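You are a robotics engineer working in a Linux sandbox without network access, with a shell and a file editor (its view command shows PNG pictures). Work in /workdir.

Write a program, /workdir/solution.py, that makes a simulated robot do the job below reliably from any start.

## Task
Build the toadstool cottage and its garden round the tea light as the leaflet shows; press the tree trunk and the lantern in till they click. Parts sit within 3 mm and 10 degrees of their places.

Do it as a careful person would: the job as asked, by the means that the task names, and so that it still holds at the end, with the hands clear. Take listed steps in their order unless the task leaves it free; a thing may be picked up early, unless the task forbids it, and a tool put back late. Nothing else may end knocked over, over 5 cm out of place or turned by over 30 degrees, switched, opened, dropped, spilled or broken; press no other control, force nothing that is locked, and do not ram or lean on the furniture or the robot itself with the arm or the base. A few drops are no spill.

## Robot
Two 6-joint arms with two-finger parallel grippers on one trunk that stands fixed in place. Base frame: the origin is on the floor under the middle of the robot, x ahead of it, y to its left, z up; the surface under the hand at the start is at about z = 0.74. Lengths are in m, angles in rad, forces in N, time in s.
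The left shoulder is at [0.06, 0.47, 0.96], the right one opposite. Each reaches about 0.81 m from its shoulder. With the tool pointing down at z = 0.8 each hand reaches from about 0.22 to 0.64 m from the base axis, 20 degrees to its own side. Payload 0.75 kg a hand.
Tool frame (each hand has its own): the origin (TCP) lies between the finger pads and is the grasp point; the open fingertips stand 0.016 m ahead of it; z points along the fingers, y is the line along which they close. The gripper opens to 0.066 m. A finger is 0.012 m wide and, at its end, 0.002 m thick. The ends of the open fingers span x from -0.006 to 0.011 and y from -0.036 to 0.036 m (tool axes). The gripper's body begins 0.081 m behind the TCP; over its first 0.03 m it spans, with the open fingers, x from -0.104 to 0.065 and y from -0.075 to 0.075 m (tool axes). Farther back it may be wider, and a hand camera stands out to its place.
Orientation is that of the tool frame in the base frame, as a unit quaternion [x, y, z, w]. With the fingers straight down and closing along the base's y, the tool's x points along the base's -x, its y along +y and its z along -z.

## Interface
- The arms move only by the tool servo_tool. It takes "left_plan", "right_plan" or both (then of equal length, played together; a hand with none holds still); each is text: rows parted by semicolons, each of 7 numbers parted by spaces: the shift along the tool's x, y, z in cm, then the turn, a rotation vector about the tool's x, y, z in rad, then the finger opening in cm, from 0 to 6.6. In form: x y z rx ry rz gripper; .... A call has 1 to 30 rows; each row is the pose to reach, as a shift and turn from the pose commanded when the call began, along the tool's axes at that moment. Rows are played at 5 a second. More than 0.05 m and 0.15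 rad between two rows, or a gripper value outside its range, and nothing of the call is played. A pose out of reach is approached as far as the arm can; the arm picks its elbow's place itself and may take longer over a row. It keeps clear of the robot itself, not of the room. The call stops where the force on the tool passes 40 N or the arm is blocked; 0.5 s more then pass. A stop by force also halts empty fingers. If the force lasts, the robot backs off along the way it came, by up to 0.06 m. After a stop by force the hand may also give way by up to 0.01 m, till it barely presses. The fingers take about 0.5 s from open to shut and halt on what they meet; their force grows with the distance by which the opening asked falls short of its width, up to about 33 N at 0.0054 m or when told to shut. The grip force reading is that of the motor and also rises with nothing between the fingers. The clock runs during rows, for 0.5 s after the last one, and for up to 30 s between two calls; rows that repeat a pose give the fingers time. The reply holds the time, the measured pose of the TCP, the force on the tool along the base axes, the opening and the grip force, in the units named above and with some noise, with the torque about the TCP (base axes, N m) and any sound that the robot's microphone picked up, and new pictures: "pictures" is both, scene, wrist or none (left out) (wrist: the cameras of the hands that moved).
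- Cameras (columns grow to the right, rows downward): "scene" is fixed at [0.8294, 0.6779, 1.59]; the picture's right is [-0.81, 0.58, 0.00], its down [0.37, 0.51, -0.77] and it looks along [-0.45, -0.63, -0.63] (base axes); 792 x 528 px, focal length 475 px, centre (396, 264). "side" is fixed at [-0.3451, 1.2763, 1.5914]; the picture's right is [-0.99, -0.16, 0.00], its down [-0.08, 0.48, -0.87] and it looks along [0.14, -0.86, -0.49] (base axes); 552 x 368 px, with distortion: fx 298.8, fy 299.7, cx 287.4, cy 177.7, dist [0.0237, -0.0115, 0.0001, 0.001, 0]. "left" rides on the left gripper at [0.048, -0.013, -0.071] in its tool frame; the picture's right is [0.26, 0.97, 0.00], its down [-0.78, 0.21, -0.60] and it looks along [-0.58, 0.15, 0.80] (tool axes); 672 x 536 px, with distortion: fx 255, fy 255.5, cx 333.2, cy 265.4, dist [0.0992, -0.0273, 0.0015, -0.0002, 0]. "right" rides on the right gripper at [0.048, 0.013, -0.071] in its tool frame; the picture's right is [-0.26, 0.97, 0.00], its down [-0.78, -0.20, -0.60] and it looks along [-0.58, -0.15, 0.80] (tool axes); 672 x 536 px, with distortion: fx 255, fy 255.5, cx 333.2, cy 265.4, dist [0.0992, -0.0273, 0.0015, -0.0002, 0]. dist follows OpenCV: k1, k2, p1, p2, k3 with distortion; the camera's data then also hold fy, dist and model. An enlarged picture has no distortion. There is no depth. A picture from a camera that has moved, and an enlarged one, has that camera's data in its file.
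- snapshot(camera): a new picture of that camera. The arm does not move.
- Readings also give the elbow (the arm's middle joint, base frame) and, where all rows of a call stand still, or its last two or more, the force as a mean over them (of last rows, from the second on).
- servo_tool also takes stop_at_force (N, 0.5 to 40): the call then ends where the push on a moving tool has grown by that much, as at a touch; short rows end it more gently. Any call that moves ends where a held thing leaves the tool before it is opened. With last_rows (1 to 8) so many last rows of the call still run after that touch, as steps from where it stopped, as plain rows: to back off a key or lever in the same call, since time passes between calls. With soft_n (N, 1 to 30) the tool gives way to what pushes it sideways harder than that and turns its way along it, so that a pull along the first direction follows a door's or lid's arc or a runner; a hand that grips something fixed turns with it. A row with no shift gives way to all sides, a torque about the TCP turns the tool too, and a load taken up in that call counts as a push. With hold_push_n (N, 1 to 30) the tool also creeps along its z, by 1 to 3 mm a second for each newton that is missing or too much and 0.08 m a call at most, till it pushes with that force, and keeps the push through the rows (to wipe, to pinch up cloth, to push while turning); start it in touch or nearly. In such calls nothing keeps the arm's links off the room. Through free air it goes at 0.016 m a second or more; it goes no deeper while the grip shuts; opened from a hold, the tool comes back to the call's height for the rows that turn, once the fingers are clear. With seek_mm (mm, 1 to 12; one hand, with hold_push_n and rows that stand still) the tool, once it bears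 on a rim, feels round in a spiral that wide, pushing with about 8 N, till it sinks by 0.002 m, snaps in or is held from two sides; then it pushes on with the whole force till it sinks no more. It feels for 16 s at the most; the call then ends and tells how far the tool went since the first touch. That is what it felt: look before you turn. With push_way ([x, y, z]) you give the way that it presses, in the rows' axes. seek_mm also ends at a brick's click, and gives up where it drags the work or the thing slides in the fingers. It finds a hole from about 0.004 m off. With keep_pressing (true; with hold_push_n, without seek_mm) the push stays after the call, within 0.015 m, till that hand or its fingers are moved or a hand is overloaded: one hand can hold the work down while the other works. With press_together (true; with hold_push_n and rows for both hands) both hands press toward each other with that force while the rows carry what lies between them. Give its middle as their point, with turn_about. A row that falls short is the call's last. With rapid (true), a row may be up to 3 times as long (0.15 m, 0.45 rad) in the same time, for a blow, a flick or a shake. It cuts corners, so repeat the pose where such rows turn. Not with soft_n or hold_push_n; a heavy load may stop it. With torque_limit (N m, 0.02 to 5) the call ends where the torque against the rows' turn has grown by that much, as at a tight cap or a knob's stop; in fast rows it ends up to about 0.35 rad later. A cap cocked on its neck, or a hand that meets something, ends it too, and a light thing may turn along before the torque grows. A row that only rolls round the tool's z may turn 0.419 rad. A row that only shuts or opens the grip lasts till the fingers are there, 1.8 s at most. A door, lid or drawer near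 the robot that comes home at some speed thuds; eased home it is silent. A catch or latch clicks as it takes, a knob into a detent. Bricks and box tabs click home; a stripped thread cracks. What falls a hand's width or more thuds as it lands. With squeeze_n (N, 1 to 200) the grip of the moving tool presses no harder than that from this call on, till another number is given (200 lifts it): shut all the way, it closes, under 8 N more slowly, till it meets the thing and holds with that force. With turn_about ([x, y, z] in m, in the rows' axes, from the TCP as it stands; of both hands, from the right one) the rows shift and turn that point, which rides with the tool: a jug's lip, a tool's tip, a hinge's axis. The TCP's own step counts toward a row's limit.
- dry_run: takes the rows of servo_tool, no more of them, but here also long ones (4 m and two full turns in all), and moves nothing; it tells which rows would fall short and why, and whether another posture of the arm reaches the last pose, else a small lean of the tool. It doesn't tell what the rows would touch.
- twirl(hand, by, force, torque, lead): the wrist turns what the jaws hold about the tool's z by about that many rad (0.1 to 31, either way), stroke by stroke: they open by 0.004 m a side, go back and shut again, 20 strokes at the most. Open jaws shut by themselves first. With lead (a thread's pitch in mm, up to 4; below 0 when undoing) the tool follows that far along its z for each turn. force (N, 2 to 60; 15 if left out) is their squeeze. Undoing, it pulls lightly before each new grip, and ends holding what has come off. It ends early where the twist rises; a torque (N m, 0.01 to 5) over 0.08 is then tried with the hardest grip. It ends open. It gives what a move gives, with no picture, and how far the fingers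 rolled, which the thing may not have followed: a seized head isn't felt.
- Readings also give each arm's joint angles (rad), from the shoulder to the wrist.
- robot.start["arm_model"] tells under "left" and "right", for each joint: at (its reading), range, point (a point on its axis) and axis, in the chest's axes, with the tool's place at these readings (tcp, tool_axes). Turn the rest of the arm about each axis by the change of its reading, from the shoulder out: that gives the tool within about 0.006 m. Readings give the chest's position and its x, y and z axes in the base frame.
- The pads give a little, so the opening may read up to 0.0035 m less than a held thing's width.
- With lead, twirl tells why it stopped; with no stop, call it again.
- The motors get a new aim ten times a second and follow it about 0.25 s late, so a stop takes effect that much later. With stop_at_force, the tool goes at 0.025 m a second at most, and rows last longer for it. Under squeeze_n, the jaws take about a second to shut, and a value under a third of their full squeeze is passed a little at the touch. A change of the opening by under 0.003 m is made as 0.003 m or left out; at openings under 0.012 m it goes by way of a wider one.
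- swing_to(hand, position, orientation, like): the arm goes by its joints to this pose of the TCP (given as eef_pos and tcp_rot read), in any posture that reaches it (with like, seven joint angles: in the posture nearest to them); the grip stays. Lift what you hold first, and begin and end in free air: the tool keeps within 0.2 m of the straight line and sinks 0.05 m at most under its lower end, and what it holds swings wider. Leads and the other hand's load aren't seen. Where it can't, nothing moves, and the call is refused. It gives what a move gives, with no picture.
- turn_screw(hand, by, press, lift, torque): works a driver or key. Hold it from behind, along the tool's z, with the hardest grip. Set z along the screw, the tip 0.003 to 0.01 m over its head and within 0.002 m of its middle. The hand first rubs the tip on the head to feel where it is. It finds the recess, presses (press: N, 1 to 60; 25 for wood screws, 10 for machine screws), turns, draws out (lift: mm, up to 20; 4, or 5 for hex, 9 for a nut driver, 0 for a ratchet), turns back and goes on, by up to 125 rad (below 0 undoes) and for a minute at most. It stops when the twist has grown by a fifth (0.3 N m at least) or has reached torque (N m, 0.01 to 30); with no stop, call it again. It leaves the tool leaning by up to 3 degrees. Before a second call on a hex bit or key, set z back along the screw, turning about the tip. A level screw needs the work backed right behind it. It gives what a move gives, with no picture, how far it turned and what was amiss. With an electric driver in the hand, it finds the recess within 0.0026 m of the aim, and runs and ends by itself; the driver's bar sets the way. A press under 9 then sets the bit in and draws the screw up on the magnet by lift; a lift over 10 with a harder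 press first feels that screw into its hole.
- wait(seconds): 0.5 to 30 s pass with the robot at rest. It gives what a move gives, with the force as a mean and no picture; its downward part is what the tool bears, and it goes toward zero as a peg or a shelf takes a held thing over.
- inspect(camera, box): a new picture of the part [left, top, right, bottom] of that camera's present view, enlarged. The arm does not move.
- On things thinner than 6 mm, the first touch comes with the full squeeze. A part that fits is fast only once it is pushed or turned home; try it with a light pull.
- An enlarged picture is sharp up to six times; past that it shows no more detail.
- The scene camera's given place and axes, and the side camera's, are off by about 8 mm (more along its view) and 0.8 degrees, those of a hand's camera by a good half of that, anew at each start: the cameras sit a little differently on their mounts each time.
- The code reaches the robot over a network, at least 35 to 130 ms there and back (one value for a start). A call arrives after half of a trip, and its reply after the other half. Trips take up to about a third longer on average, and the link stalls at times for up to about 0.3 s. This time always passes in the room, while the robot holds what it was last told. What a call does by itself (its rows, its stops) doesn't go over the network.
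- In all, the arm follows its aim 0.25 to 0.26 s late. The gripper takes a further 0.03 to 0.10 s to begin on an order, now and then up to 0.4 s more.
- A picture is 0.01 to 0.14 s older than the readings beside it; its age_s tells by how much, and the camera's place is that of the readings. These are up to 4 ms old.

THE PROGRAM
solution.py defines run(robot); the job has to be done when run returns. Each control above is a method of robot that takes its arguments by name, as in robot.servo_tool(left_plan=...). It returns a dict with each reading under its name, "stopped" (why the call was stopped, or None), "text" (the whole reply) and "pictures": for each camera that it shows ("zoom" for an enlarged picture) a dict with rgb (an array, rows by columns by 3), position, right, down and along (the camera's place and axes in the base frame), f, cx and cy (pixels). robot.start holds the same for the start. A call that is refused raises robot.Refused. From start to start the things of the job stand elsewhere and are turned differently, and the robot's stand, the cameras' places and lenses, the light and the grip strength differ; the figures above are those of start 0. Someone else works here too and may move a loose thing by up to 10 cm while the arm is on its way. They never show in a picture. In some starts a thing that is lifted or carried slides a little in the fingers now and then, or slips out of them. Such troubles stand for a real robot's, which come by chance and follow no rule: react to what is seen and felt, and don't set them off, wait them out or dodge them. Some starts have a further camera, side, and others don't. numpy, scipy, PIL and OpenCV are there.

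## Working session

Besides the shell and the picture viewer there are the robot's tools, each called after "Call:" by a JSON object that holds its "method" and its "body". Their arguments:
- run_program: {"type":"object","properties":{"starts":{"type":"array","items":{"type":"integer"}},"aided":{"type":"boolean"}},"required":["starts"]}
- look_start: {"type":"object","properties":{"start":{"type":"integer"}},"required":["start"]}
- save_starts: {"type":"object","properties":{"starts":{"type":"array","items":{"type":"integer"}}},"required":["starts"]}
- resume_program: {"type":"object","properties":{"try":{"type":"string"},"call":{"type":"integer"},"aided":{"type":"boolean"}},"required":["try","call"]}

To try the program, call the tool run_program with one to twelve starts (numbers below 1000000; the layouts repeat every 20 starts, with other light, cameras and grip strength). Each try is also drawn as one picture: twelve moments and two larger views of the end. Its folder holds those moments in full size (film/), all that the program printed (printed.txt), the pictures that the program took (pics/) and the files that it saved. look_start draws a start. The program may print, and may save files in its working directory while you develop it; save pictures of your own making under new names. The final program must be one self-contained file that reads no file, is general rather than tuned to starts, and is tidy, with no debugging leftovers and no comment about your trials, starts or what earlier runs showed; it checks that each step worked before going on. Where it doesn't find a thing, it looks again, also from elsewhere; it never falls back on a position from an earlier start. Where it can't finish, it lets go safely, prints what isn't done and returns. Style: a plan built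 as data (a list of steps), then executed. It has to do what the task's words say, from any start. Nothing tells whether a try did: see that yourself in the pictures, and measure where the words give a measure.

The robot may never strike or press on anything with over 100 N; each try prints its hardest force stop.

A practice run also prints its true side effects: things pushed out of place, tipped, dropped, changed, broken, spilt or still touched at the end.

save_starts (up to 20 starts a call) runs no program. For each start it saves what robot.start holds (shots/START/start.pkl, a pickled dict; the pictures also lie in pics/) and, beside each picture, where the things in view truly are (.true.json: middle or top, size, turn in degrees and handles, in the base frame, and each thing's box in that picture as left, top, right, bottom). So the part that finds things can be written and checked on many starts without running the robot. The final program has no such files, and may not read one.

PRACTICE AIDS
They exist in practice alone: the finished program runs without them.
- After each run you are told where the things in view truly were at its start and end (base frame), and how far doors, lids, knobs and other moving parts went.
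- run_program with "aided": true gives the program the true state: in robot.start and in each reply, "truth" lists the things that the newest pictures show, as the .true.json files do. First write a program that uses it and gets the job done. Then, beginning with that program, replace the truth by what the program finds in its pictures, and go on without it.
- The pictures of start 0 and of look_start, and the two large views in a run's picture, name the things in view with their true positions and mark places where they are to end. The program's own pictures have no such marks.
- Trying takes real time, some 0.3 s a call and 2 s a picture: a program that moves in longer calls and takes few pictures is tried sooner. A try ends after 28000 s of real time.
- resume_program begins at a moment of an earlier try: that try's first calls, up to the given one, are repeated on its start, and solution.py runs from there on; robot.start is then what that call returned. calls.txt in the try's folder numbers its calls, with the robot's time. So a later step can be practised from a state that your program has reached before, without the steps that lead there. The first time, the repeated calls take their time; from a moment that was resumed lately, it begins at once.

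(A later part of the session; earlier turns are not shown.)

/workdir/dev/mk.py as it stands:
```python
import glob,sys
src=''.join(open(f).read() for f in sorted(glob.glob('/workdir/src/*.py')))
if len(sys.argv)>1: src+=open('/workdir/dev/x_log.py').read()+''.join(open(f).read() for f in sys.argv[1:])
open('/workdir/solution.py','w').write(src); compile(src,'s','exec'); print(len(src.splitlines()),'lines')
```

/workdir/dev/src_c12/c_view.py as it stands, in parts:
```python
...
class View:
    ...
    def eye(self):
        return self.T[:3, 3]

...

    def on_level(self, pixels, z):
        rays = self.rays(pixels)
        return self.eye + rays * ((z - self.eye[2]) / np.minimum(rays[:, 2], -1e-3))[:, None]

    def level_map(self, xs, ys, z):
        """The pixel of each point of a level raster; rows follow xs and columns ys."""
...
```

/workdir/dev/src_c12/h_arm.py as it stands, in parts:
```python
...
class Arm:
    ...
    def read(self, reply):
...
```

```bash
cd /workdir && cat src/j_plan.py
```

```text
# ---------------------------------------------------------------- what goes where

@dataclass
class Step:
    part: str
    host: str               # the thing that takes the part
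    seats: list             # a pose in the host's frame for each such part
    depth: float            # how far it slides along its own axis to get there
    drop: float = 0.0       # how far above its seat it may be let go
    click: bool = False


def seat(x, y, z, yaw=0.0):
    return pose(rot_z(yaw), np.array([x, y, z]) * MM)


SPOT_SEATS = [pose(rot_z(k * 90 * DEG)) @ seat(26.5, 0, 25.6) @ pose(rot_y(SPOT_LEAN)) @ seat(0.25, 0, -10.35) for k in range(4)]
WINDOW_SEATS = [seat(0, y, 22, 90 * DEG) for y in (-24.55, 24.55)]
FENCE_SEATS = [seat(*place, LAWN_TOP - 10.2, yaw) for place, yaw in FENCE_PLACES]

PLAN = [
    Step("tea light", "base", [seat(*PLINTH, LAWN_TOP)], 6 * MM, 3 * MM),
    Step("wall", "base", [seat(*PLINTH, LAWN_TOP)], 7 * MM, 2 * MM),
    Step("door", "wall", [seat(-24.55, 0, 6.4, 180 * DEG)], 43.6 * MM, 21 * MM),
    Step("window", "wall", WINDOW_SEATS, 28 * MM, 21 * MM),
    Step("roof", "wall", [seat(0, 0, 43.1)], 7 * MM),
    Step("spot", "roof", SPOT_SEATS, 10.35 * MM, 3 * MM),
    Step("trunk", "base", [seat(*TREE_HOLE, LAWN_TOP - 11)], 11 * MM, click=True),
    Step("large tier", "trunk", [seat(0, 0, 30.9, -90 * DEG)], 42 * MM, 18 * MM),
    Step("medium tier", "trunk", [seat(0, 0, 46.6, -90 * DEG)], 26.2 * MM, 12 * MM),
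    Step("small tier", "trunk", [seat(0, 0, 61.6, -90 * DEG)], 11.2 * MM, 3 * MM),
    Step("fence", "base", FENCE_SEATS, 9.3 * MM, 3 * MM),
    Step("lantern", "base", [seat(*LANTERN_HOLE, LAWN_TOP - 11.15)], 11.15 * MM, click=True),
]


# ---------------------------------------------------------------- choosing grips
# A leeway from 0 to 1 gives up more and more of the margins that a plan should have.

SPARE_TRAVEL = np.array([0.12, 0.055, 0.12, 0.12, 0.12, 0.12])      # of each joint
LIFT = 35 * MM


class Grasps:
    """Poses of the tool in a thing's frame, with the width between the fingers and a cost."""

    def __init__(self, shape, entries):
        self.shape = shape
        self.T, self.width, self.cost = (np.array(column) for column in zip(*entries))
        self.fitting = {}

    def fits(self, i):
        """Whether the shut fingers meet the thing with their tips first."""
        if i not in self.fitting:
            thing = Body(self.shape, np.eye(4))
            self.fitting[i] = min(body.gap(thing, MM) for body in hand(self.T[i], self.width[i])) > -0.8 * MM
        return self.fitting[i]


def grasps_from(kind, grips):
    entries = []
    for point, axis, width, cost in grips:
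        for side in (1, -1) if kind.turns == 1 or kind.turns == 2 and axis[2] else (1,):
            y = side * np.array(axis, float)
            for angle in np.arange(0, 360, 7.5) * DEG:
                z = turn(y * angle) @ (FACE if y[2] else FOOT)
                R = np.c_[np.cross(y, z), y, z]
                entries.append((pose(R, np.array(point) * MM - R @ PAD), width * MM, cost))
    return Grasps(kind.shape, entries)


def strain(angles, leeway=0.0):
    """What a posture costs: little in the middle of the arm's reach, infinite where it won't do."""
    stretch, roll, pitch = angles[..., 2], np.abs(angles[..., 3]), angles[..., 4]
    fine = (np.minimum(angles - LOWEST, HIGHEST - angles) > SPARE_TRAVEL * (1 - 0.7 * leeway)).all(-1) & clears_stand(angles)
    fine &= (stretch > 0.7 - 0.3 * leeway) & (pitch > 0.25 - 0.1 * leeway) & (roll < 2.1 + 0.3 * leeway)
    cost = 3 * np.maximum(1.15 - stretch, 0) ** 2 + 8 * np.maximum(0.6 - pitch, 0) ** 2 + 0.15 * roll ** 2 + 0.03 * angles[..., 5] ** 2
    return np.where(fine, cost, np.inf)


def headroom(world, tools, opening):
    """The heights of the fingers and of the palm above the mat or the table, for an array of tool poses."""
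    tips = FINGER.points + np.multiply.outer(opening, (0, 0.5, 0))[..., None, :]
    heights = []
    for local in (np.concatenate([tips, tips * (1, -1, 1)], -2), PALM.points):
        points = local @ np.swapaxes(tools[:, :3, :3], 1, 2) + tools[:, None, :3, 3]
        heights.append((points[..., 2] - world.floor(points)).min(1))
    return heights


def room(bodies, obstacles, limit):
    return min([body.gap(other, limit) for body in bodies for other in obstacles], default=limit)


@dataclass
class Pose:
    """A pose at which a thing is taken or let go, so far above where it rests."""
    T: np.ndarray
    axis: np.ndarray        # along which it comes and goes
    run: float = 0.0        # how far along the axis the hand has to find its way
    drop: float = 0.0
    cost: float = 0.0
    final: bool = False     # whether it is the thing's seat


class Station:
    """What each grasp costs an arm for a thing at one of several poses; room round the hand is checked on demand."""

    def __init__(self, world, arm, thing, grasps, poses, leeway=0.0):
        self.world, self.arm, self.thing, self.grasps = world, arm, thing, grasps
        self.least_room, self.last_resort = 0.3 - 0.25 * leeway, leeway >= 0.9
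        turns = [pose(rot_z(2 * np.pi * k / thing.kind.turns)) for k in range(thing.kind.turns)]
        self.poses = [replace(entry, T=entry.T @ T) for entry in poses for T in turns]
        self.places = np.array([shifted(entry.T, entry.axis * entry.drop) for entry in self.poses])
        self.costs, self.openings = np.full((len(self.poses), len(grasps.T)), np.inf), {}
        ups = np.einsum("sk,ikj->jsi", self.places[:, 2, :3], grasps.T[:, :3, :3])
        pairs = np.argwhere((ups[2] < 0.1 * leeway - 0.3) & (np.abs(ups[1]) < 0.5 + 0.1 * leeway))
        for s, i in (pairs[k:k + 5000].T for k in range(0, len(pairs), 5000)):
            self.costs[s, i] = self.rate(s, i, leeway)

    def rate(self, s, i, leeway):
        """The costs of these pairs of a pose and a grasp, by the arm's posture and the hand's lean and height."""
        tools = self.places[s] @ self.grasps.T[i]
        tips, palm = headroom(self.world, tools, self.grasps.width[i] + 8 * MM)
        above, angles = tools.copy(), self.arm.calibration.angles
        above[:, :3, 3] += np.array([entry.axis * (entry.run + 20 * MM) for entry in self.poses])[s]
        cost = np.maximum(strain(angles(tools), leeway), strain(angles(above), leeway + 0.3))
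        cost += 4.8 * (1 + tools[:, 2, 2]) ** 2 + 4 * tools[:, 2, 1] ** 2
        cost += np.clip(1 - tips / (3 * MM), 0, 1) ** 2 + np.clip(1 - palm / 0.025, 0, 1) ** 2
        cost += np.array([entry.cost for entry in self.poses])[s]
        return np.where((tips > (0.5 - leeway) * MM) & (palm > (6 - 3 * leeway) * MM), cost, np.inf)

    def hold(self, s, i):
        return Hold(self.poses[s], self.places[s] @ self.grasps.T[i], self.grasps.width[i], self.openings[s, i])

    def check(self, s, i):
        """Chooses how far the fingers open, and adds the cost of the room that this leaves."""
        entry, tool, width = self.poses[s], self.places[s] @ self.grasps.T[i], self.grasps.width[i]
        self.openings[s, i], best = None, 0.0
        if self.grasps.fits(i):
            thing, load = Body(self.thing.shape, entry.T), self.world.built_on(self.thing)
            obstacles = self.world.around(tool[:3, 3], 0.16, load) + [Body(part.shape, entry.T @ part.seat) for part in load[1:]]
            rises = np.arange(0, entry.run + 24 * MM, 7 * MM)
            brush = 4 * MM * (self.last_resort and not entry.run)     # how far a finger may push a neighbour aside
            for play in np.multiply([11] + [21] * int(width < 7 * MM) + [6.5] + [4.5] * int(brush > 0), MM):
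                opening = min(max(width + play, 13 * MM), WIDE_OPEN)
                least = min(1.0, (opening - width) / (9 * MM))
                for rise in rises:
                    *tips, palm = hand(shifted(tool, entry.axis * rise), opening)
                    shut = fingers(shifted(tool, entry.axis * rise), width) if rise < 8 * MM and entry.run else []
                    wanted = 4 * MM + min(rise / 5, 2.5 * MM)
                    least = min(least, (room(tips + shut, obstacles, wanted) + brush) / wanted, room(tips, [thing], 3 * MM) / (3 * MM))
                    if least > max(best, self.least_room) and rise in (rises[0], rises[-1]):
                        least = min(least, room([palm], [*obstacles, thing], 0.018) / 0.018)
                    if least <= max(best, self.least_room):
                        break
                if least > max(best, self.least_room):
                    self.openings[s, i], best = opening, least
                if best > 0.72:
                    break
        else:
            self.costs[:, i] = np.inf
        self.costs[s, i] += 5 * (1 - best) ** 2 if best else np.inf


@dataclass
class Hold:
    pose: Pose
    tool: np.ndarray
    width: float
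    opening: float


@dataclass
class Leg:
    """One grasp that takes a thing through some stations."""
    cost: float
    arm: Arm = None
    holds: list = ()


def cost_of(leg):
    return leg.cost


def best_leg(stations, limit=np.inf):
    grasps = stations[0].grasps
    for _ in range(1500):
        totals = grasps.cost + sum(station.costs.min(0) for station in stations)
        i = totals.argmin()
        if not totals[i] < limit:
            break
        chosen = [(station, station.costs[:, i].argmin()) for station in stations]
        unchecked = [(station, s) for station, s in chosen if (s, i) not in station.openings]
        if not unchecked:
            return Leg(totals[i], stations[0].arm, [station.hold(s, i) for station, s in chosen])
        station, s = unchecked[-1]
        station.check(s, i)
    return Leg(np.inf)


def seat_poses(step, seats):
    drops = np.linspace(0, step.drop, int(np.ceil(step.drop / (3 * MM))) + 1)
    return [Pose(T, T[:3, 2], step.depth - drop, drop, drop / 0.012, True) for T in seats for drop in drops]


def free_places(world, thing):
    """A few places on the mat where there is room to put a thing down and take it anew."""
    xs, ys = (np.arange(low + 0.05, high - 0.05, 0.015) for low, high in world.mat.T)
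    places = np.array([(x, y, 0.005) for x in xs for y in ys])
    others = [other for other in world.things if other is not thing]
    free = np.min([other.shape.distance(apply(inverse(other.T), places)) for other in others], axis=0) - thing.shape.radius
    merit = np.minimum(free, 0.045) - 0.06 * np.abs(places[:, 0] - 0.38)
    return [places[(merit - 0.15 * np.abs(places[:, 1] - y)).argmax()] * (1, 1, 0) for y in (0.0, 0.14, -0.14)]


def layovers(world, thing, rests, drop=0.0, cost=0.0):
    """Poses in which a thing may be put down on the mat, with one of these directions of its own pointing down."""
    poses, kind = [], thing.kind
    for place in free_places(world, thing):
        for rest in rests:
            for yaw in np.arange(0, 360 / kind.turns if rest == FOOT else 360, 30) * DEG:
                R = rot_z(yaw) @ shortest_turn(rest, -UP)
                T = pose(R, [*(place - R @ kind.shape.centre)[:2], -(kind.shape.points @ R[2]).min()])
                poses.append(Pose(T, UP, MM, drop, cost))
    return poses


def resting_poses(world, thing):
    """Poses in which a thing may be put down, the better ways first."""
    makeshifts = [layovers(world, thing, [rest], 6 * MM * (rest in thing.kind.leans[2:]), 3.5) for rest in thing.kind.makeshifts]
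    return layovers(world, thing, thing.kind.layovers), sum(makeshifts, [])


def exits_of(world, thing):
    """The directions in which a loose thing can be lifted from where it lies: straight up first, if nothing hangs over it."""
    others = world.around(thing.centre, 0.1, world.built_on(thing))
    now, exits = room([thing], others, MM), []
    for axis in [UP] + [rot_z(azimuth * DEG) @ rot_y(50 * DEG) @ UP for azimuth in range(0, 360, 45) if now > -2.5 * MM]:
        way = [axis * LIFT * share for share in (0.2, 0.5, 1)] + [(axis + UP * share) * LIFT for share in (0.5, 1)]
        if room([Body(thing.shape, shifted(thing.T, shift)) for shift in way], others, MM) > min(now, 0) - 1.5 * MM:
            exits.append(Pose(thing.T, axis, cost=1.5 * (axis is not UP)))
    return exits or [Pose(thing.T, UP)]


def direct_leg(world, arms, thing, stops, leeway, grasps=None):
    """The best leg by either arm through one pose of each of the stops."""
    grasps = grasps or thing.kind.grasps
    return min((best_leg([Station(world, arm, thing, grasps, poses, leeway) for poses in stops]) for arm in arms), key=cost_of)


def first_leg(world, arms, thing, exits, goals, leeway):
    """The leg that takes a thing by one of its exits to one of the goals, or to a layover if that makes it easier."""
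    grasps = thing.kind.grasps
    starts, ends = ([Station(world, arm, thing, grasps, poses, leeway) for arm in arms] for poses in (exits, goals))
    best = min(map(best_leg, zip(starts, ends)), key=cost_of)
    if best.cost <= 4 + sum(min(best_leg([station], best.cost).cost for station in stations) for stations in (starts, ends)):
        return best

    def bound(sides):
        return sum(min((grasps.cost + a.costs.min(0) + b.costs.min(0)).min() for a, b in side) for side in sides)

    for poses in resting_poses(world, thing):
        options = []
        for layover in poses:
            stops = [[replace(layover, T=T, cost=1.5 + thing.moves)] for T in (layover.T, thing.kind.settled(layover.T))]
            middles = [Station(world, arm, thing, grasps, stops[0], leeway) for arm in arms]
            restarts = [Station(world, arm, thing, grasps, stops[1], leeway) for arm in arms] if thing.kind.leans else middles
            options.append((list(zip(starts, middles)), list(zip(restarts, ends))))
        for _ in range(6):
            options.sort(key=bound)
            for sides in options[:4]:
                if bound(sides) < best.cost - 0.3:
                    there, on = (min((best_leg(pair, best.cost) for pair in side), key=cost_of) for side in sides)
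                    best = min(best, replace(there, cost=there.cost + on.cost), key=cost_of)
            options = options[4:]
        if best.holds:
            break
    return best
```

```bash
cd /workdir && cat src/k_crew.py
```

```text
# ---------------------------------------------------------------- two arms that move about and look

# For the left arm, mirrored for the right: x, y, and the tool's azimuth, tilt and roll in degrees.
SURVEY = [(0.3, 0.2, 60, 10, 60), (0.45, 0.25, 90, 25, 30), (0.55, 0.25, 30, 10, -60), (0.35, 0.35, -30, 10, -60),
          (0.3, 0.1, -60, 10, -30), (0.5, 0.05, -30, 40, 0), (0.55, 0.25, 0, 10, 60), (0.55, 0.35, -60, 10, 0),
          (0.5, 0.1, -120, 25, 0), (0.5, 0.15, -120, 10, 0), (0.4, 0.35, -120, 10, -60), (0.45, 0.4, -60, 40, 0)]
SURVEY_HEIGHT = 0.16
BASE_AREA, TABLE_AREA = np.array([[0.33, -0.27], [0.72, 0.22]]), np.array([[0.2, -0.55], [0.88, 0.5]])
STOREY = 25 * MM            # the steps in which a way is raised till it is free
ARM_MARGIN = 35 * MM        # the room that one arm leaves the other


def column(aim, height):
    """Aims that lead straight up, or as nearly so as the arm can, till the tool is at this height."""
    aims = [aim]
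    while len(aims) < 14 and forward(aims[-1])[2, 3] + SHOULDER_HEIGHT - MAT_HEIGHT < height:
        T = forward(aims[-1])
        higher = backward(shifted(T, STOREY * UP))
        straight = np.isfinite(strain(higher)) and np.abs(higher - aims[-1]).max() < 0.3
        aims.append(higher if straight else aims[-1] - np.eye(6)[1] * STOREY / norm(T[:2, 3]))
    return aims


@cache
def outlooks():
    """Axes of the tool, each with a vector from its camera to a point that it sees well."""
    grid = np.meshgrid(np.arange(-180, 180, 20), (5, 20, 35, 50, 65), np.arange(-90, 91, 30), (-8, -35, -52), (0.12, 0.16, 0.2, 0.24, 0.29))
    *angles, sight, distance = (values.ravel() for values in grid)
    R = leaning(*np.multiply(angles, DEG))
    return R, (R @ spin(1, sight * DEG))[..., 2] * distance[:, None]


def promise(view, body, others):
    """The information on a body's pose that an enlarged picture from this view would give."""
    outline = visible_outline(view, body, others, 1.5)
    if outline is None:
        return np.zeros((6, 6))
    points, outward, _ = outline
    J = np.c_[np.cross(points - body.T[:3, 3], outward), outward]
    return 0.05 * J.T @ J / (0.2 * MM) ** 2


def doubt_of(information):
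    """How far the foot of a thing may be off, with some regard to its lean."""
    covariance = np.linalg.inv(information + certainty(5 * DEG, 3 * MM))
    return np.sqrt(np.diag(covariance) @ [0.015 ** 2, 0.015 ** 2, 0.003 ** 2, 1, 1, 1])


class Crew:
    def __init__(self, robot):
        self.arms = [Arm(robot, side) for side in ("left", "right")]
        self.world, self.surveys = World(), 0
        self.random = np.random.default_rng(0)

    def other(self, arm):
        return self.arms[arm is self.arms[0]]

    def is_free(self, arm, angles, margin, avoid=(), apart=ARM_MARGIN):
        """Whether the arm and its load have this much room at these readings, and stay so far apart from the other arm."""
        bodies = arm.bodies(angles, arm.opening if arm.held else WIDE_OPEN)
        tool = bodies[2].T
        bodies += [Body(arm.held.shape, tool @ arm.grip)] if arm.held else fingers(tool, 0.0)
        load = self.world.built_on(arm.held) if arm.held else []
        return (clears_stand(angles) and corners(*bodies)[:, 2].min() >= margin
                and room(bodies, self.world.around(tool[:3, 3], 0.25, load), margin) >= margin
                and room(bodies, [*self.other(arm).bodies(), *avoid], apart) >= apart)

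    def way(self, arm, goal, apart):
        """Rows that rise from the arm's aim over whatever stands before the goal, and rows that go on from there."""
        for height in np.arange(0.05, 0.33, STOREY):
            up, down = column(arm.aim, height), column(goal, height)[::-1]
            if any(room(arm.bodies(aim + sag(aim)), self.other(arm).bodies(), apart) < apart for aim in up[1:] + down):
                break
            over = np.linspace(down[0], up[-1], int(1.5 * rows_between(np.array([up[-1], down[0]]))[0]) + 2)
            if all(self.is_free(arm, aim + sag(aim), 22 * MM, apart=apart) for aim in over):
                return eased(up), [*eased([up[-1], down[0]]), *eased(down)]
        raise NoWay(f"there is no free way for the {arm.side} arm")

    def steady(self, arm):
        """Makes the arm's aim known again after a stop, in free air."""
        if not arm.aim_known:
            arm.play([arm.aim, *eased(column(arm.aim, 0.17))])
            arm.swing(arm.aim)

    def follow(self, arm, aims, span=None, apart=ARM_MARGIN, **options):
        """Finds a way to the first of these aims and plays them; the fingers go to the span once they are clear."""
        if np.isnan(aims).any():
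            raise NoWay(f"a pose is out of the {arm.side} arm's reach")
        self.steady(arm)
        rise, rest = self.way(arm, aims[0], apart)
        if span not in (None, arm.span) and len(rise):
            arm.play(rise)
            rise = []
        arm.play([*rise, *rest, *aims[1:]], span, **options)

    def travel(self, arm, tool, axis=UP, **options):
        """Brings the tool to about this pose, coming down the axis."""
        self.follow(arm, arm.descent(tool, axis), **options)

    def park(self, arm):
        """Takes the arm to its rest; where room is short, the other arm goes first, or they pass more closely."""
        other = self.other(arm)
        for apart, mover in product((ARM_MARGIN, 22 * MM, 10 * MM), [arm] if other.held else [arm, other, arm]):
            if not (arm.rests or mover.rests):
                with suppress(NoWay):
                    self.follow(mover, [REST], apart=apart)
        if not arm.rests:
            raise NoWay(f"the {arm.side} arm has no way to its rest")

    def look(self, arm, points):
        """A wide picture and an enlarged one round these points."""
        view = arm.look()
        view.screens = view.screens + self.other(arm).bodies()
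        close = arm.enlarge(points)
        view.tints = close.tints = TINTS
        return [view, close]

    def watch(self, arm, body, first, avoid=()):
        """Takes the arm to where its camera adds most to what the first view tells of the body."""
        point, mount = apply(body.T, body.shape.centre * (1, 1, 0.7)), arm.calibration.mount
        others = self.world.screens(point, [body]) + self.other(arm).bodies()
        R, sights = outlooks()
        tools = np.tile(np.eye(4), (len(R), 1, 1))
        tools[:, :3, :3], tools[:, :3, 3] = R, point - sights - R @ mount[:3, 3]
        angles = arm.calibration.angles(tools)
        effort = 0.1 * strain(angles) + norm(sights) / 0.3
        rank = effort + (unit(sights) @ unit(point - first.eye)) ** 2 + self.random.random(len(R)) * 0.5
        chosen = np.nonzero(np.isfinite(rank) & (tools[:, 2, 3] > 0.03) & (point[2] - sights[:, 2] > 0.07))[0]
        for probe in apply(body.T, self.random.choice(body.shape.wire, 8)):
            rank[chosen] += 0.3 * np.any([other.hides(probe, point - sights[chosen]) for other in others], axis=0)
        for obstacle in [*self.other(arm).bodies(), *avoid]:
            local = inverse(obstacle.T) @ tools[chosen]
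            points = corners(*hand(np.eye(4), WIDE_OPEN)) @ np.swapaxes(local[:, :3, :3], 1, 2) + local[:, None, :3, 3]
            chosen = chosen[obstacle.shape.distance(points.reshape(-1, 3)).reshape(points.shape[:2]).min(1) > ARM_MARGIN]
        known, options = promise(first, body, others), []
        for i in chosen[np.argsort(rank[chosen])]:
            if self.is_free(arm, angles[i], 23 * MM, avoid):
                doubt = doubt_of(known + promise(arm.foresee(tools[i]), body, others))
                options.append((np.log(doubt) + 0.6 * effort[i], i))
                if len(options) == 40:
                    break
        for _, i in sorted(options):
            with suppress(NoWay):
                return self.follow(arm, [angles[i] - sag(angles[i])] * 4, WIDE_OPEN, pictures="wrist")
        raise NoWay(f"the {arm.side} arm has no place to look from")

    def measure(self, thing, views, doubt, earlier=()):
        """Fits a thing to new views and earlier ones, starting from about where it should be, and moves it there."""
        others, prior, middle = self.world.screens(thing.centre, [thing]), certainty(*doubt), pose(p=thing.shape.centre)
        best = fit_body(thing.shape, thing.T, [*earlier, *views], prior, others=others)
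        for k, step in enumerate(self.random.normal(size=(24, 6)) * np.repeat(doubt, 3)):
            if k < 6 or best.score < CLEAR:
                origin, scale, reaches = (thing.T, 1.5, (5, 3, 2, 1, 0.6)) if k % 2 else (best.T, 0.5, (2, 1, 0.6, 0.6))
                start = nudged(origin @ middle, step * scale) @ inverse(middle)
                best = max(best, fit_body(thing.shape, start, [*earlier, *views], prior, reaches, others, thing.T), key=evidence)
        if fit_body(thing.shape, best.T, views, certainty(0.3 * DEG, 0.2 * MM), (0.6,), others).score < DOUBTFUL:
            raise Mishap(f"the {thing.name} is not where it was expected")
        self.world.move(thing, thing.kind.nearest(best.T, thing.T))
        return best

    def anchor(self, views, thing):
        """Shifts the views from one camera till they show the thing just where it is."""
        others = self.world.screens(thing.centre, [thing])
        seen = fit_body(thing.shape, thing.T, views, certainty(0.1 * DEG, 0.5 * MM), (1, 0.6), others).T
        for view in views:
            view.T = thing.T @ inverse(seen) @ view.T

    def tour(self, arm):
        """Pictures from all over the arm's side of the mat; every later tour takes them from somewhat different places."""
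        views = []
        for entry in SURVEY:
            x, y, azimuth, tilt, roll = entry + self.random.uniform(-1, 1, 5) * (0.03, 0.04, 25, 5, 20) * (self.surveys > 0)
            R = leaning(-arm.sign * azimuth * DEG, tilt * DEG, -arm.sign * roll * DEG)
            aims = [backward(pose(R, np.array([x, -arm.sign * y, MAT_HEIGHT + SURVEY_HEIGHT + rise]) - arm.socket)) for rise in (0, 0.03, 0.06)]
            for aim in aims:
                if aim[2] > 0.4 and self.is_free(arm, aim + sag(aim), 22 * MM):
                    with suppress(NoWay):
                        self.follow(arm, [aim] * 3, WIDE_OPEN, pictures="wrist")
                        views.append(arm.look())
                        break
        self.park(arm)
        return [arm.locate(view) for view in views]

    def agree_on_origin(self, tours):
        """Makes both arms count the grid's cells from one origin, by where each of them sees the base."""
        worlds = World(), World()
        for world, views in zip(worlds, tours):
            world.find("base", 1, Volume(views, BASE_AREA, 0.025), views)
            if not world.things:
                raise Mishap("the base has not been found")
        apart = worlds[0].things[0].T[:3, 3] - worlds[1].things[0].T[:3, 3]
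        self.arms[1].calibration.shift(np.round(apart / CELL) * CELL * (1, 1, 0))
        for view in tours[1]:
            self.arms[1].locate(view)

    def survey(self):
        """Looks over the whole mat, and brings the world up to date."""
        tours = [self.tour(arm) for arm in self.arms]
        self.surveys += 1
        if not self.world.things:
            self.agree_on_origin(tours)
        views = tours[0] + tours[1]
        if not self.world.things:
            ground = Volume(views, TABLE_AREA, MM)
            mat = ground.mat()
            self.world = World(mat, ground.leaflets(mat[1, 0] + 0.01))
        self.world.update(Volume(views, WORKSPACE, 0.125 if self.world.things else 0.055, self.world.leaflets), views)
        for view in views:
            view.blurs.clear()
```

```bash
cd /workdir && cat src/l_work.py
```

```text
# ---------------------------------------------------------------- taking and placing

SQUEEZE, FULL_SQUEEZE, CLICK_FORCE = 20, 200, 31
# How far a thing may be turned and shifted from where it is expected.
UNSEEN, IN_HAND, STEADY = (15 * DEG, 2 * MM), (6 * DEG, 2 * MM), (0.7 * DEG, 0.7 * MM)
SEATED = 12 * DEG, 2.5 * MM
HOVER = 4.5 * MM        # how far over the mouth of its seat a part is lined up
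UNCLICKED = 0.7 * MM    # a part that has not clicked stands higher than this over its seat
# The leeways to plan with, and whether a part may be moved with no plan for the rest of its way.
ATTEMPTS = [(0.0, False), *product((0.3, 0.6, 0.9), (False, True))]
ROUNDS = 24


class Surprise(Mishap):
    """A closer look has shown a thing to lie otherwise than it was planned for."""


class Handler(Crew):
    def study(self, arm, thing, hold, doubt):
        """Adds a close look to what is known of a loose thing."""
        views = self.look(arm, corners(thing))
        self.measure(thing, views, doubt, thing.views)
        thing.views = thing.views[-6:] + views[1:]
        if thing.strays(hold.pose.T, 7 * DEG, 3 * MM):
            raise Surprise(f"the {thing.name} lies otherwise than it seemed")

    def line_up(self, arm, goal, axis):
        """Brings the point between the fingertips to the goal, as the camera sees it; gives where it has got to."""
        for attempt in range(6):
            pad = arm.view.tool @ pose(p=PAD)
            step = difference(goal, pad)
            step[:3] *= norm(step[:3]) > (1.5 + 0.5 * attempt) * DEG
            if not step[:3].any() and norm(sideways(step[3:], axis)) < (0.9 + 0.15 * attempt) * MM and norm(step[3:]) < 5 * MM:
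                return pad[:3, 3]
            arm.settle(step, pad[:3, 3], axis, 0.7 * MM)
            arm.look()
        raise Mishap(f"the {arm.side} hand can't be lined up")

    def grasp(self, arm, thing, hold, squeeze=SQUEEZE):
        """Looks at a thing from two sides, and shuts the fingers on it."""
        grasp, axis = inverse(thing.T) @ hold.tool, hold.pose.axis
        rise = axis * ((corners(thing) @ axis).max() - (corners(*fingers(hold.tool, hold.opening)) @ axis).min() + 6 * MM)
        self.park(self.other(arm))
        self.watch(arm, thing, arm.foresee(shifted(hold.tool, rise)))
        self.study(arm, thing, hold, UNSEEN)
        self.travel(arm, shifted(thing.T @ grasp, rise + 2 * MM * axis), axis, span=hold.opening, pictures="wrist")
        self.study(arm, thing, hold, UNSEEN)
        lead = np.zeros(3)
        for attempt in range(5):
            goal = shifted(thing.T @ grasp @ pose(p=PAD), lead)
            pad = self.line_up(arm, shifted(goal, rise), axis)
            arm.slide(goal[:3, 3] - pad, pad, 4 * MM, pictures="wrist")
            self.measure(thing, self.look(arm, corners(thing)), (1 * DEG, 0.7 * MM))
            miss = apply(thing.T @ grasp, PAD) - apply(arm.view.tool, PAD)
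            if norm(miss) < (2 + 0.3 * attempt) * MM:
                break
            lead += np.clip(0.6 * miss, -1.5 * MM, 1.5 * MM)
            arm.slide(rise, pad, 4 * MM, pictures="wrist")
            arm.look()
        else:
            raise Mishap(f"the fingers don't get round the {thing.name}")
        grip, thing.views = inverse(arm.view.tool) @ thing.T, []
        try:
            arm.play([arm.aim] * 3, span=0, squeeze_n=squeeze)
            if not -4.5 * MM < arm.opening - hold.width < 3 * MM:
                raise Mishap(f"the fingers have not closed on the {thing.name}")
        except Mishap:
            arm.play([arm.aim] * 3, span=hold.opening)
            raise
        arm.held, arm.grip, arm.width = thing, grip, arm.opening

    def lift(self, arm, axis):
        arm.slide(axis * LIFT, arm.held.centre, 4 * MM, pictures="wrist")
        self.check_grip(arm, self.look(arm, corners(arm.held)), (3 * DEG, 1.5 * MM))

    def check_grip(self, arm, views, doubt=IN_HAND):
        arm.held.T = arm.view.tool @ arm.grip
        self.measure(arm.held, views, doubt)
        arm.grip = inverse(arm.view.tool) @ arm.held.T

    def hold_for(self, arm, poses):
        """How the hand can bring what it holds to one of these poses."""
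        grasps = Grasps(arm.held.shape, [(inverse(arm.grip), min(arm.opening + 1.5 * MM, WIDE_OPEN - 8 * MM), 0.0)])
        grasps.fitting[0] = True
        leg = best_leg([Station(self.world, arm, arm.held, grasps, poses, leeway=1.0)])
        if not leg.holds:
            raise NoWay(f"the {arm.held.name} can't be put there as it is held")
        return leg.holds[0]

    def let_go(self, arm, hold):
        thing, arm.held = arm.held, None
        arm.play([arm.aim] * 3, span=hold.opening)
        arm.slide(hold.pose.axis * 25 * MM, thing.centre, 4 * MM, pictures="wrist")

    def put_down(self, arm, poses=()):
        """Puts what the arm holds on the mat: at one of these poses if it can, else in any way."""
        thing = arm.held
        as_held = layovers(self.world, thing, [tuple(-thing.T[2, :3]), tuple(arm.grip[2, :3])], 8 * MM, 7.0)
        others = [replace(entry, cost=entry.cost + 10) for entry in sum(resting_poses(self.world, thing), as_held)]
        hold = self.hold_for(arm, [*poses, *others])
        self.park(self.other(arm))
        self.travel(arm, shifted(hold.tool, 10 * MM * UP), pictures="wrist")
        with suppress(Mishap):
            self.check_grip(arm, self.look(arm, corners(thing)))
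        *tips, palm = hand(arm.tool, arm.opening)
        lowest = min(corners(thing, *tips)[:, 2].min(), corners(palm)[:, 2].min() - 5 * MM)
        arm.slide(-UP * (lowest + 1 * MM), thing.centre)
        self.let_go(arm, hold)
        self.world.move(thing, thing.kind.settled(thing.T))
        thing.moves += 1

    def staging_leg(self, part, exits, leeway):
        """A leg that only takes a part to a free place on the mat."""
        places, makeshifts = resting_poses(self.world, part)
        if len(self.world.built_on(part)) == 1:
            places += makeshifts + layovers(self.world, part, [tuple(-part.T[2, :3])], 8 * MM, 7.0)
        places = [replace(entry, cost=entry.cost + 2 * part.moves * self.random.random()) for entry in places]
        return direct_leg(self.world, self.arms, part, [exits, places], leeway, part.kind.all_grasps)

    def set_aside(self, part, leeways=(0.3, 0.6, 0.9)):
        """Moves a part to a free place, if there is a way."""
        for leeway in leeways:
            leg = self.staging_leg(part, exits_of(self.world, part), leeway)
            if leg.holds:
                self.grasp(leg.arm, part, leg.holds[0])
                self.lift(leg.arm, leg.holds[0].pose.axis)
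                return self.put_down(leg.arm, [leg.holds[1].pose])


class Fitting:
    """Brings the part in an arm's hand into its seat, while the other arm's camera watches."""

    def __init__(self, crew, arm, step, hold):
        self.crew, self.arm, self.step, self.hold = crew, arm, step, hold
        self.part, self.host = arm.held, crew.world.named(step.host)[0]
        self.seat, self.planned = inverse(self.host.T) @ hold.pose.T, arm.grip
        for listener in crew.arms:
            listener.heard = ""

    @property
    def goal(self):
        return self.part.kind.nearest(self.host.T @ self.seat, self.part.T)

    @property
    def axis(self):
        return self.goal[:3, 2]

    @property
    def foot(self):
        return self.part.T[:3, 3]

    @property
    def height(self):
        return (self.foot - self.goal[:3, 3]) @ self.axis

    @property
    def aside(self):
        return norm(sideways(self.foot - self.goal[:3, 3], self.axis))

    @property
    def entered(self):
        return self.height < self.step.depth - 2 * MM and self.aside < 2.5 * MM

    @property
    def clicked(self):
        return any(sound in arm.heard for arm in self.crew.arms for sound in ("snap", "click"))

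    def sight(self):
        """Measures the part from both hands, against its host or, where that is hidden, against what carries the host."""
        crew, points, landmark = self.crew, corners(self.part, Body(self.part.shape, self.goal)), self.host
        own, other = crew.look(self.arm, points), crew.look(crew.other(self.arm), points)
        while landmark.host and not crew.world.in_sight(landmark, own + other):
            landmark = landmark.host
        if landmark.host:
            landmark.straighten()
        crew.measure(landmark, own + other, STEADY)
        crew.anchor(own, landmark)
        crew.anchor(other, landmark)
        if self.arm.held:
            crew.check_grip(self.arm, own + other)
        else:
            crew.measure(self.part, own + other, IN_HAND)

    def arrive(self):
        crew, arm, hold = self.crew, self.arm, self.hold
        crew.park(crew.other(arm))
        if not self.entered:
            crew.travel(arm, shifted(hold.tool, self.axis * (hold.pose.run + HOVER + 4 * MM)), self.axis)
        swept = [body for rise in (0, hold.pose.run + 30 * MM) for body in hand(shifted(hold.tool, self.axis * rise), hold.opening)]
        crew.watch(crew.other(arm), self.part, arm.foresee(arm.tool), swept)
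        self.sight()

    def dip(self):
        """Lowers the part a little way into the mouth of its seat, unless it meets the rim."""
        for _ in range(2):
            self.arm.slide(self.axis * (self.step.depth - 4.5 * MM - self.height), self.foot, pictures="wrist")
            self.sight()
            if self.entered or self.height > self.step.depth - 0.8 * MM:
                return

    def enter(self):
        """Lines the part up over the mouth of its seat and lowers it, till it has gone in."""
        arm, depth, failures = self.arm, self.step.depth, 0
        for attempt in range(14):
            if self.entered:
                return
            if self.part.strays(arm.view.tool @ self.planned, 9 * DEG, 3 * MM):
                raise Mishap(f"the {self.part.name} has shifted in the fingers")
            miss = difference(shifted(self.goal, self.axis * (depth + HOVER)), self.part.T)
            miss[:3] *= norm(miss[:3]) > (1.5 + 0.25 * attempt) * DEG
            if miss[:3].any() or self.aside > (0.6 + 0.05 * attempt) * MM or self.height < depth + 0.7 * MM:
                dither = sideways(self.crew.random.normal(size=3), self.axis) * min(failures * 0.15, 0.5) * MM
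                arm.settle(miss + np.r_[0, 0, 0, dither], self.foot, self.axis, 0.45 * MM)
            else:
                over = arm.aim
                self.dip()
                if self.entered:
                    return
                arm.slide(self.axis * (depth + HOVER - self.height), self.foot)
                arm.play(arm.approach(over, self.axis))
                failures += 1
            self.sight()
        raise Mishap(f"the {self.part.name} doesn't go into its seat")

    def push(self, most):
        """Presses along the axis with a growing force, till there is a click, the fingers slip or the force is reached."""
        arm, lag = self.arm, self.arm.aim - self.arm.angles
        bearing = room(fingers(shifted(arm.tool, -5 * MM * self.axis), arm.opening + 3.5 * MM), [self.part], MM) < 0
        lowest = apply(arm.tool, PAD) @ self.axis - max(self.height, 0) - (7 * MM if bearing else 1.5 * MM)
        for force in np.linspace(0, most, int(most / 3) + 2)[1:]:
            if not self.clicked and apply(arm.tool, PAD) @ self.axis > lowest:
                arm.press(-self.axis * force, self.foot)
        arm.play([*eased([arm.aim, arm.angles + lag]), arm.angles + lag])

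    def lower(self):
        """Takes the part down as far as the fingers may go."""
        drop = self.hold.pose.drop
        if self.height > drop + 0.5 * MM:
            self.arm.slide(self.axis * (drop - 1.5 * MM - self.height), self.foot, pictures="wrist")
            self.sight()
        if self.step.click:
            self.push(CLICK_FORCE)
        elif self.height > drop + 1.5 * MM:
            self.push(8)

    def poke(self):
        """Presses on a part that has stuck on its way, with the fingers closed so far that they bear on its top."""
        arm, span = self.arm, max(self.hold.width - 8 * MM, 0)
        rises = np.arange(-25, 30) * MM
        clear = [room(fingers(shifted(arm.tool, self.axis * rise), span), [self.part], MM) > 0 for rise in rises]
        touch = rises[max((k for k, free in enumerate(clear) if not free), default=0)]
        arm.slide(self.axis * max(touch + 4 * MM, 0), self.foot)
        arm.play([arm.aim] * 3, span=span)
        arm.slide(self.axis * (min(touch, -4 * MM) - min(self.height, self.hold.pose.drop)), self.foot)
        self.push(6)
        arm.slide(self.axis * 20 * MM, self.foot, 4 * MM, pictures="wrist")
        self.sight()

    def check(self):
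        """Looks whether the part that has been let go sits in its seat, and helps it down if it has stuck."""
        part, held_at = self.part, self.part.T
        try:
            part.T = self.goal
            self.sight()
        except Mishap:
            part.T = held_at
            self.sight()
        if self.step.click and not self.clicked and self.height > UNCLICKED:
            raise Mishap(f"the {part.name} has not clicked")
        if part.strays(self.goal, *SEATED) and self.entered and self.height > 0:
            self.poke()
        if part.strays(self.goal, *SEATED):
            raise Mishap(f"the {part.name} is not in its seat")
        self.crew.world.join(part, self.host, self.step.seats)

    def run(self):
        try:
            self.arrive()
            self.enter()
        except Mishap:
            if self.step.click and self.entered:
                self.crew.let_go(self.arm, self.hold)
            elif -HOVER < self.height < self.step.depth + 2 * HOVER and self.aside < 15 * MM:
                with suppress(Mishap):
                    self.arm.slide(self.axis * (max(self.step.depth - self.height, 0) + 12 * MM), self.foot, 4 * MM)
            raise
        try:
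            self.lower()
        finally:
            self.crew.let_go(self.arm, self.hold)
        self.check()


class Builder(Handler):
    def loose(self, step):
        return [part for part in self.world.named(step.part) if not part.host]

    def lacking(self, step):
        return len(step.seats) - sum(bool(part.host) for part in self.world.named(step.part))

    def take_stock(self, plan):
        """Counts as built what is found to sit in its seat, unless it has to click."""
        for step in plan:
            for part in self.loose(step):
                if not (step.click or all(part.strays(T, *SEATED) for T in self.world.vacancies(step))):
                    self.world.join(part, self.world.host_of(step), step.seats)

    def is_lodged(self, part, step):
        """Whether a loose part sticks in one of the step's seats."""
        feet = [apply(inverse(T), part.T[:3, 3]) for T in self.world.vacancies(step) if angle_between(T[:3, 2], part.T[:3, 2]) < 20 * DEG]
        return any(norm(foot[:2]) < 2.5 * MM and -3 * MM < foot[2] < step.depth - 2 * MM for foot in feet)

    def is_in_the_way(self, part):
        return room([part], [thing for thing in self.world.things if thing.host or thing.name == "base"], 3 * MM) < 3 * MM

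    def choose(self, step, poses):
        """A loose part of the step, and the leg that takes it to one of the poses or on the way there."""
        loose = sorted(self.loose(step), key=lambda part: -abs(part.centre[1]))
        if len(loose) < self.lacking(step):
            raise Mishap(f"a {step.part} has not been found")
        for (leeway, by_stages), part in product(ATTEMPTS, list(filter(self.is_in_the_way, loose)) or loose):
            if by_stages and part.moves > 2 * leeway and leeway < 0.9:
                continue
            lodged, leeway = self.is_lodged(part, step), max(leeway, 0.3 * min(part.moves, 2))
            exits = [Pose(part.T, part.T[:3, 2])] if lodged else exits_of(self.world, part)
            if by_stages:
                leg = self.staging_leg(part, exits, leeway)
            elif step.click and lodged:
                leg = direct_leg(self.world, self.arms, part, [exits, poses], leeway, leeway < 0.9 and part.kind.firm_grasps)
            else:
                leg = first_leg(self.world, self.arms, part, exits[:1] if exits[0].axis is UP else exits, poses, leeway)
            if leg.holds:
                return part, leg
        if step.host == "wall":
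            self.uncover(loose, self.world.host_of(step))
        raise Mishap(f"there is no way to take the {step.part} to its place")

    def uncover(self, parts, wall):
        """Takes the wall off again, with what sits in its slots, if one of these parts has fallen into it or against it."""
        if room(parts, [wall], 5 * MM) < 5 * MM and not any(roof.host for roof in self.world.named("roof")):
            wall.host = None
            self.set_aside(wall)

    def fetch(self, step, poses):
        """Takes a loose part of the step into a hand that can bring it to one of the poses, and gives that arm."""
        for _ in range(6):
            part, leg = self.choose(step, poses)
            arm, (start, end) = leg.arm, leg.holds
            with suppress(Surprise):
                self.grasp(arm, part, start, FULL_SQUEEZE if step.click else SQUEEZE)
                if step.click and self.is_lodged(part, step):
                    return arm
                self.lift(arm, start.pose.axis)
                if end.pose.final:
                    return arm
                self.put_down(arm, [end.pose])
        raise Mishap(f"the {step.part} can't be taken in the right way")

    def gather(self, plan):
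        """Moves those parts to freer places that lie on the cottage before their turn, or that it would shut off as it grows."""
        future = World(self.world.mat, self.world.leaflets)
        future.things = list(self.world.things)
        for k, step in enumerate(plan):
            for part in self.loose(step) if any(map(self.lacking, plan[:k])) else ():
                start = [Pose(part.T, UP)]
                later = direct_leg(future, self.arms, part, [start], 0.0).cost
                if self.is_in_the_way(part):
                    self.set_aside(part)
                elif later > 3 and part.moves < 2 and later > 2.5 + direct_leg(self.world, self.arms, part, [start], 0.5).cost:
                    self.set_aside(part, [0.5])
            if future.named(step.host):
                future.things += [Thing(step.part, T) for T in future.named(step.host)[-1].T @ step.seats]

    def build(self, step):
        """Puts one more of the step's parts in."""
        poses = seat_poses(step, self.world.vacancies(step))
        if not poses:
            raise Mishap(f"the {step.host} has not been found")
        arm = self.fetch(step, poses)
        for tries_left in (3, 2, 1, 0):
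            try:
                return Fitting(self, arm, step, self.hold_for(arm, poses)).run()
            except Mishap as mishap:
                if not (tries_left and arm.holds) or isinstance(mishap, NoWay):
                    raise
                print(f"Once more, as {mishap}.")

    def recover(self):
        """Gets both hands empty and clear."""
        for arm in self.arms:
            if arm.holds:
                self.put_down(arm)
            arm.held = None
        for arm in sorted(self.arms, key=lambda arm: -arm.tool[2, 3]):
            try:
                self.park(arm)
            except NoWay:
                arm.swing(REST)

    def work(self, plan):
        """Looks over the mat and builds what is lacking, till a look shows that nothing is."""
        for _ in range(ROUNDS):
            try:
                self.recover()
                self.survey()
                self.take_stock(plan)
                if not any(map(self.lacking, plan)):
                    return
                self.gather(plan)
                for step in plan:
                    while self.lacking(step):
                        self.build(step)
            except (Mishap, ValueError) as mishap:
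                print(f"Looking anew, as {mishap}.")
        with suppress(Mishap):
            self.recover()


def run(robot):
    builder = Builder(robot)
    builder.work(PLAN)
    undone = [step.part for step in PLAN if builder.lacking(step)]
    print(f"Not done: {', '.join(undone)}." if undone else "The cottage and its garden are built.")
```

```bash
cd /workdir && cat > /tmp/e.py <<'E'
p='/workdir/src/c_view.py'
s=open(p).read()
old='''    def on_level(self, pixels, z):
        rays = self.rays(pixels)
        return self.eye + rays * ((z - self.eye[2]) / np.minimum(rays[:, 2], -1e-3))[:, None]

'''
assert old in s
open(p,'w').write(s.replace(old,''))
E
dev/py /tmp/e.py && dev/py dev/mk.py && dev/py /tmp/lint.py; df -h /workdir | tail -1; du -sh runs; ls runs | wc -l
```

```text
2543 lines
local confine ['share']
max len 155 86
2506 print(f"Once more, as {mishap}.")
2534 print(f"Looking anew, as {mishap}.")
2543 print(f"Not done: {', '.join(undone)}." if undone else "The cottage and its garden are built.")
/dev/vda        252G   31G   51G  39% /
30G	runs
119
```

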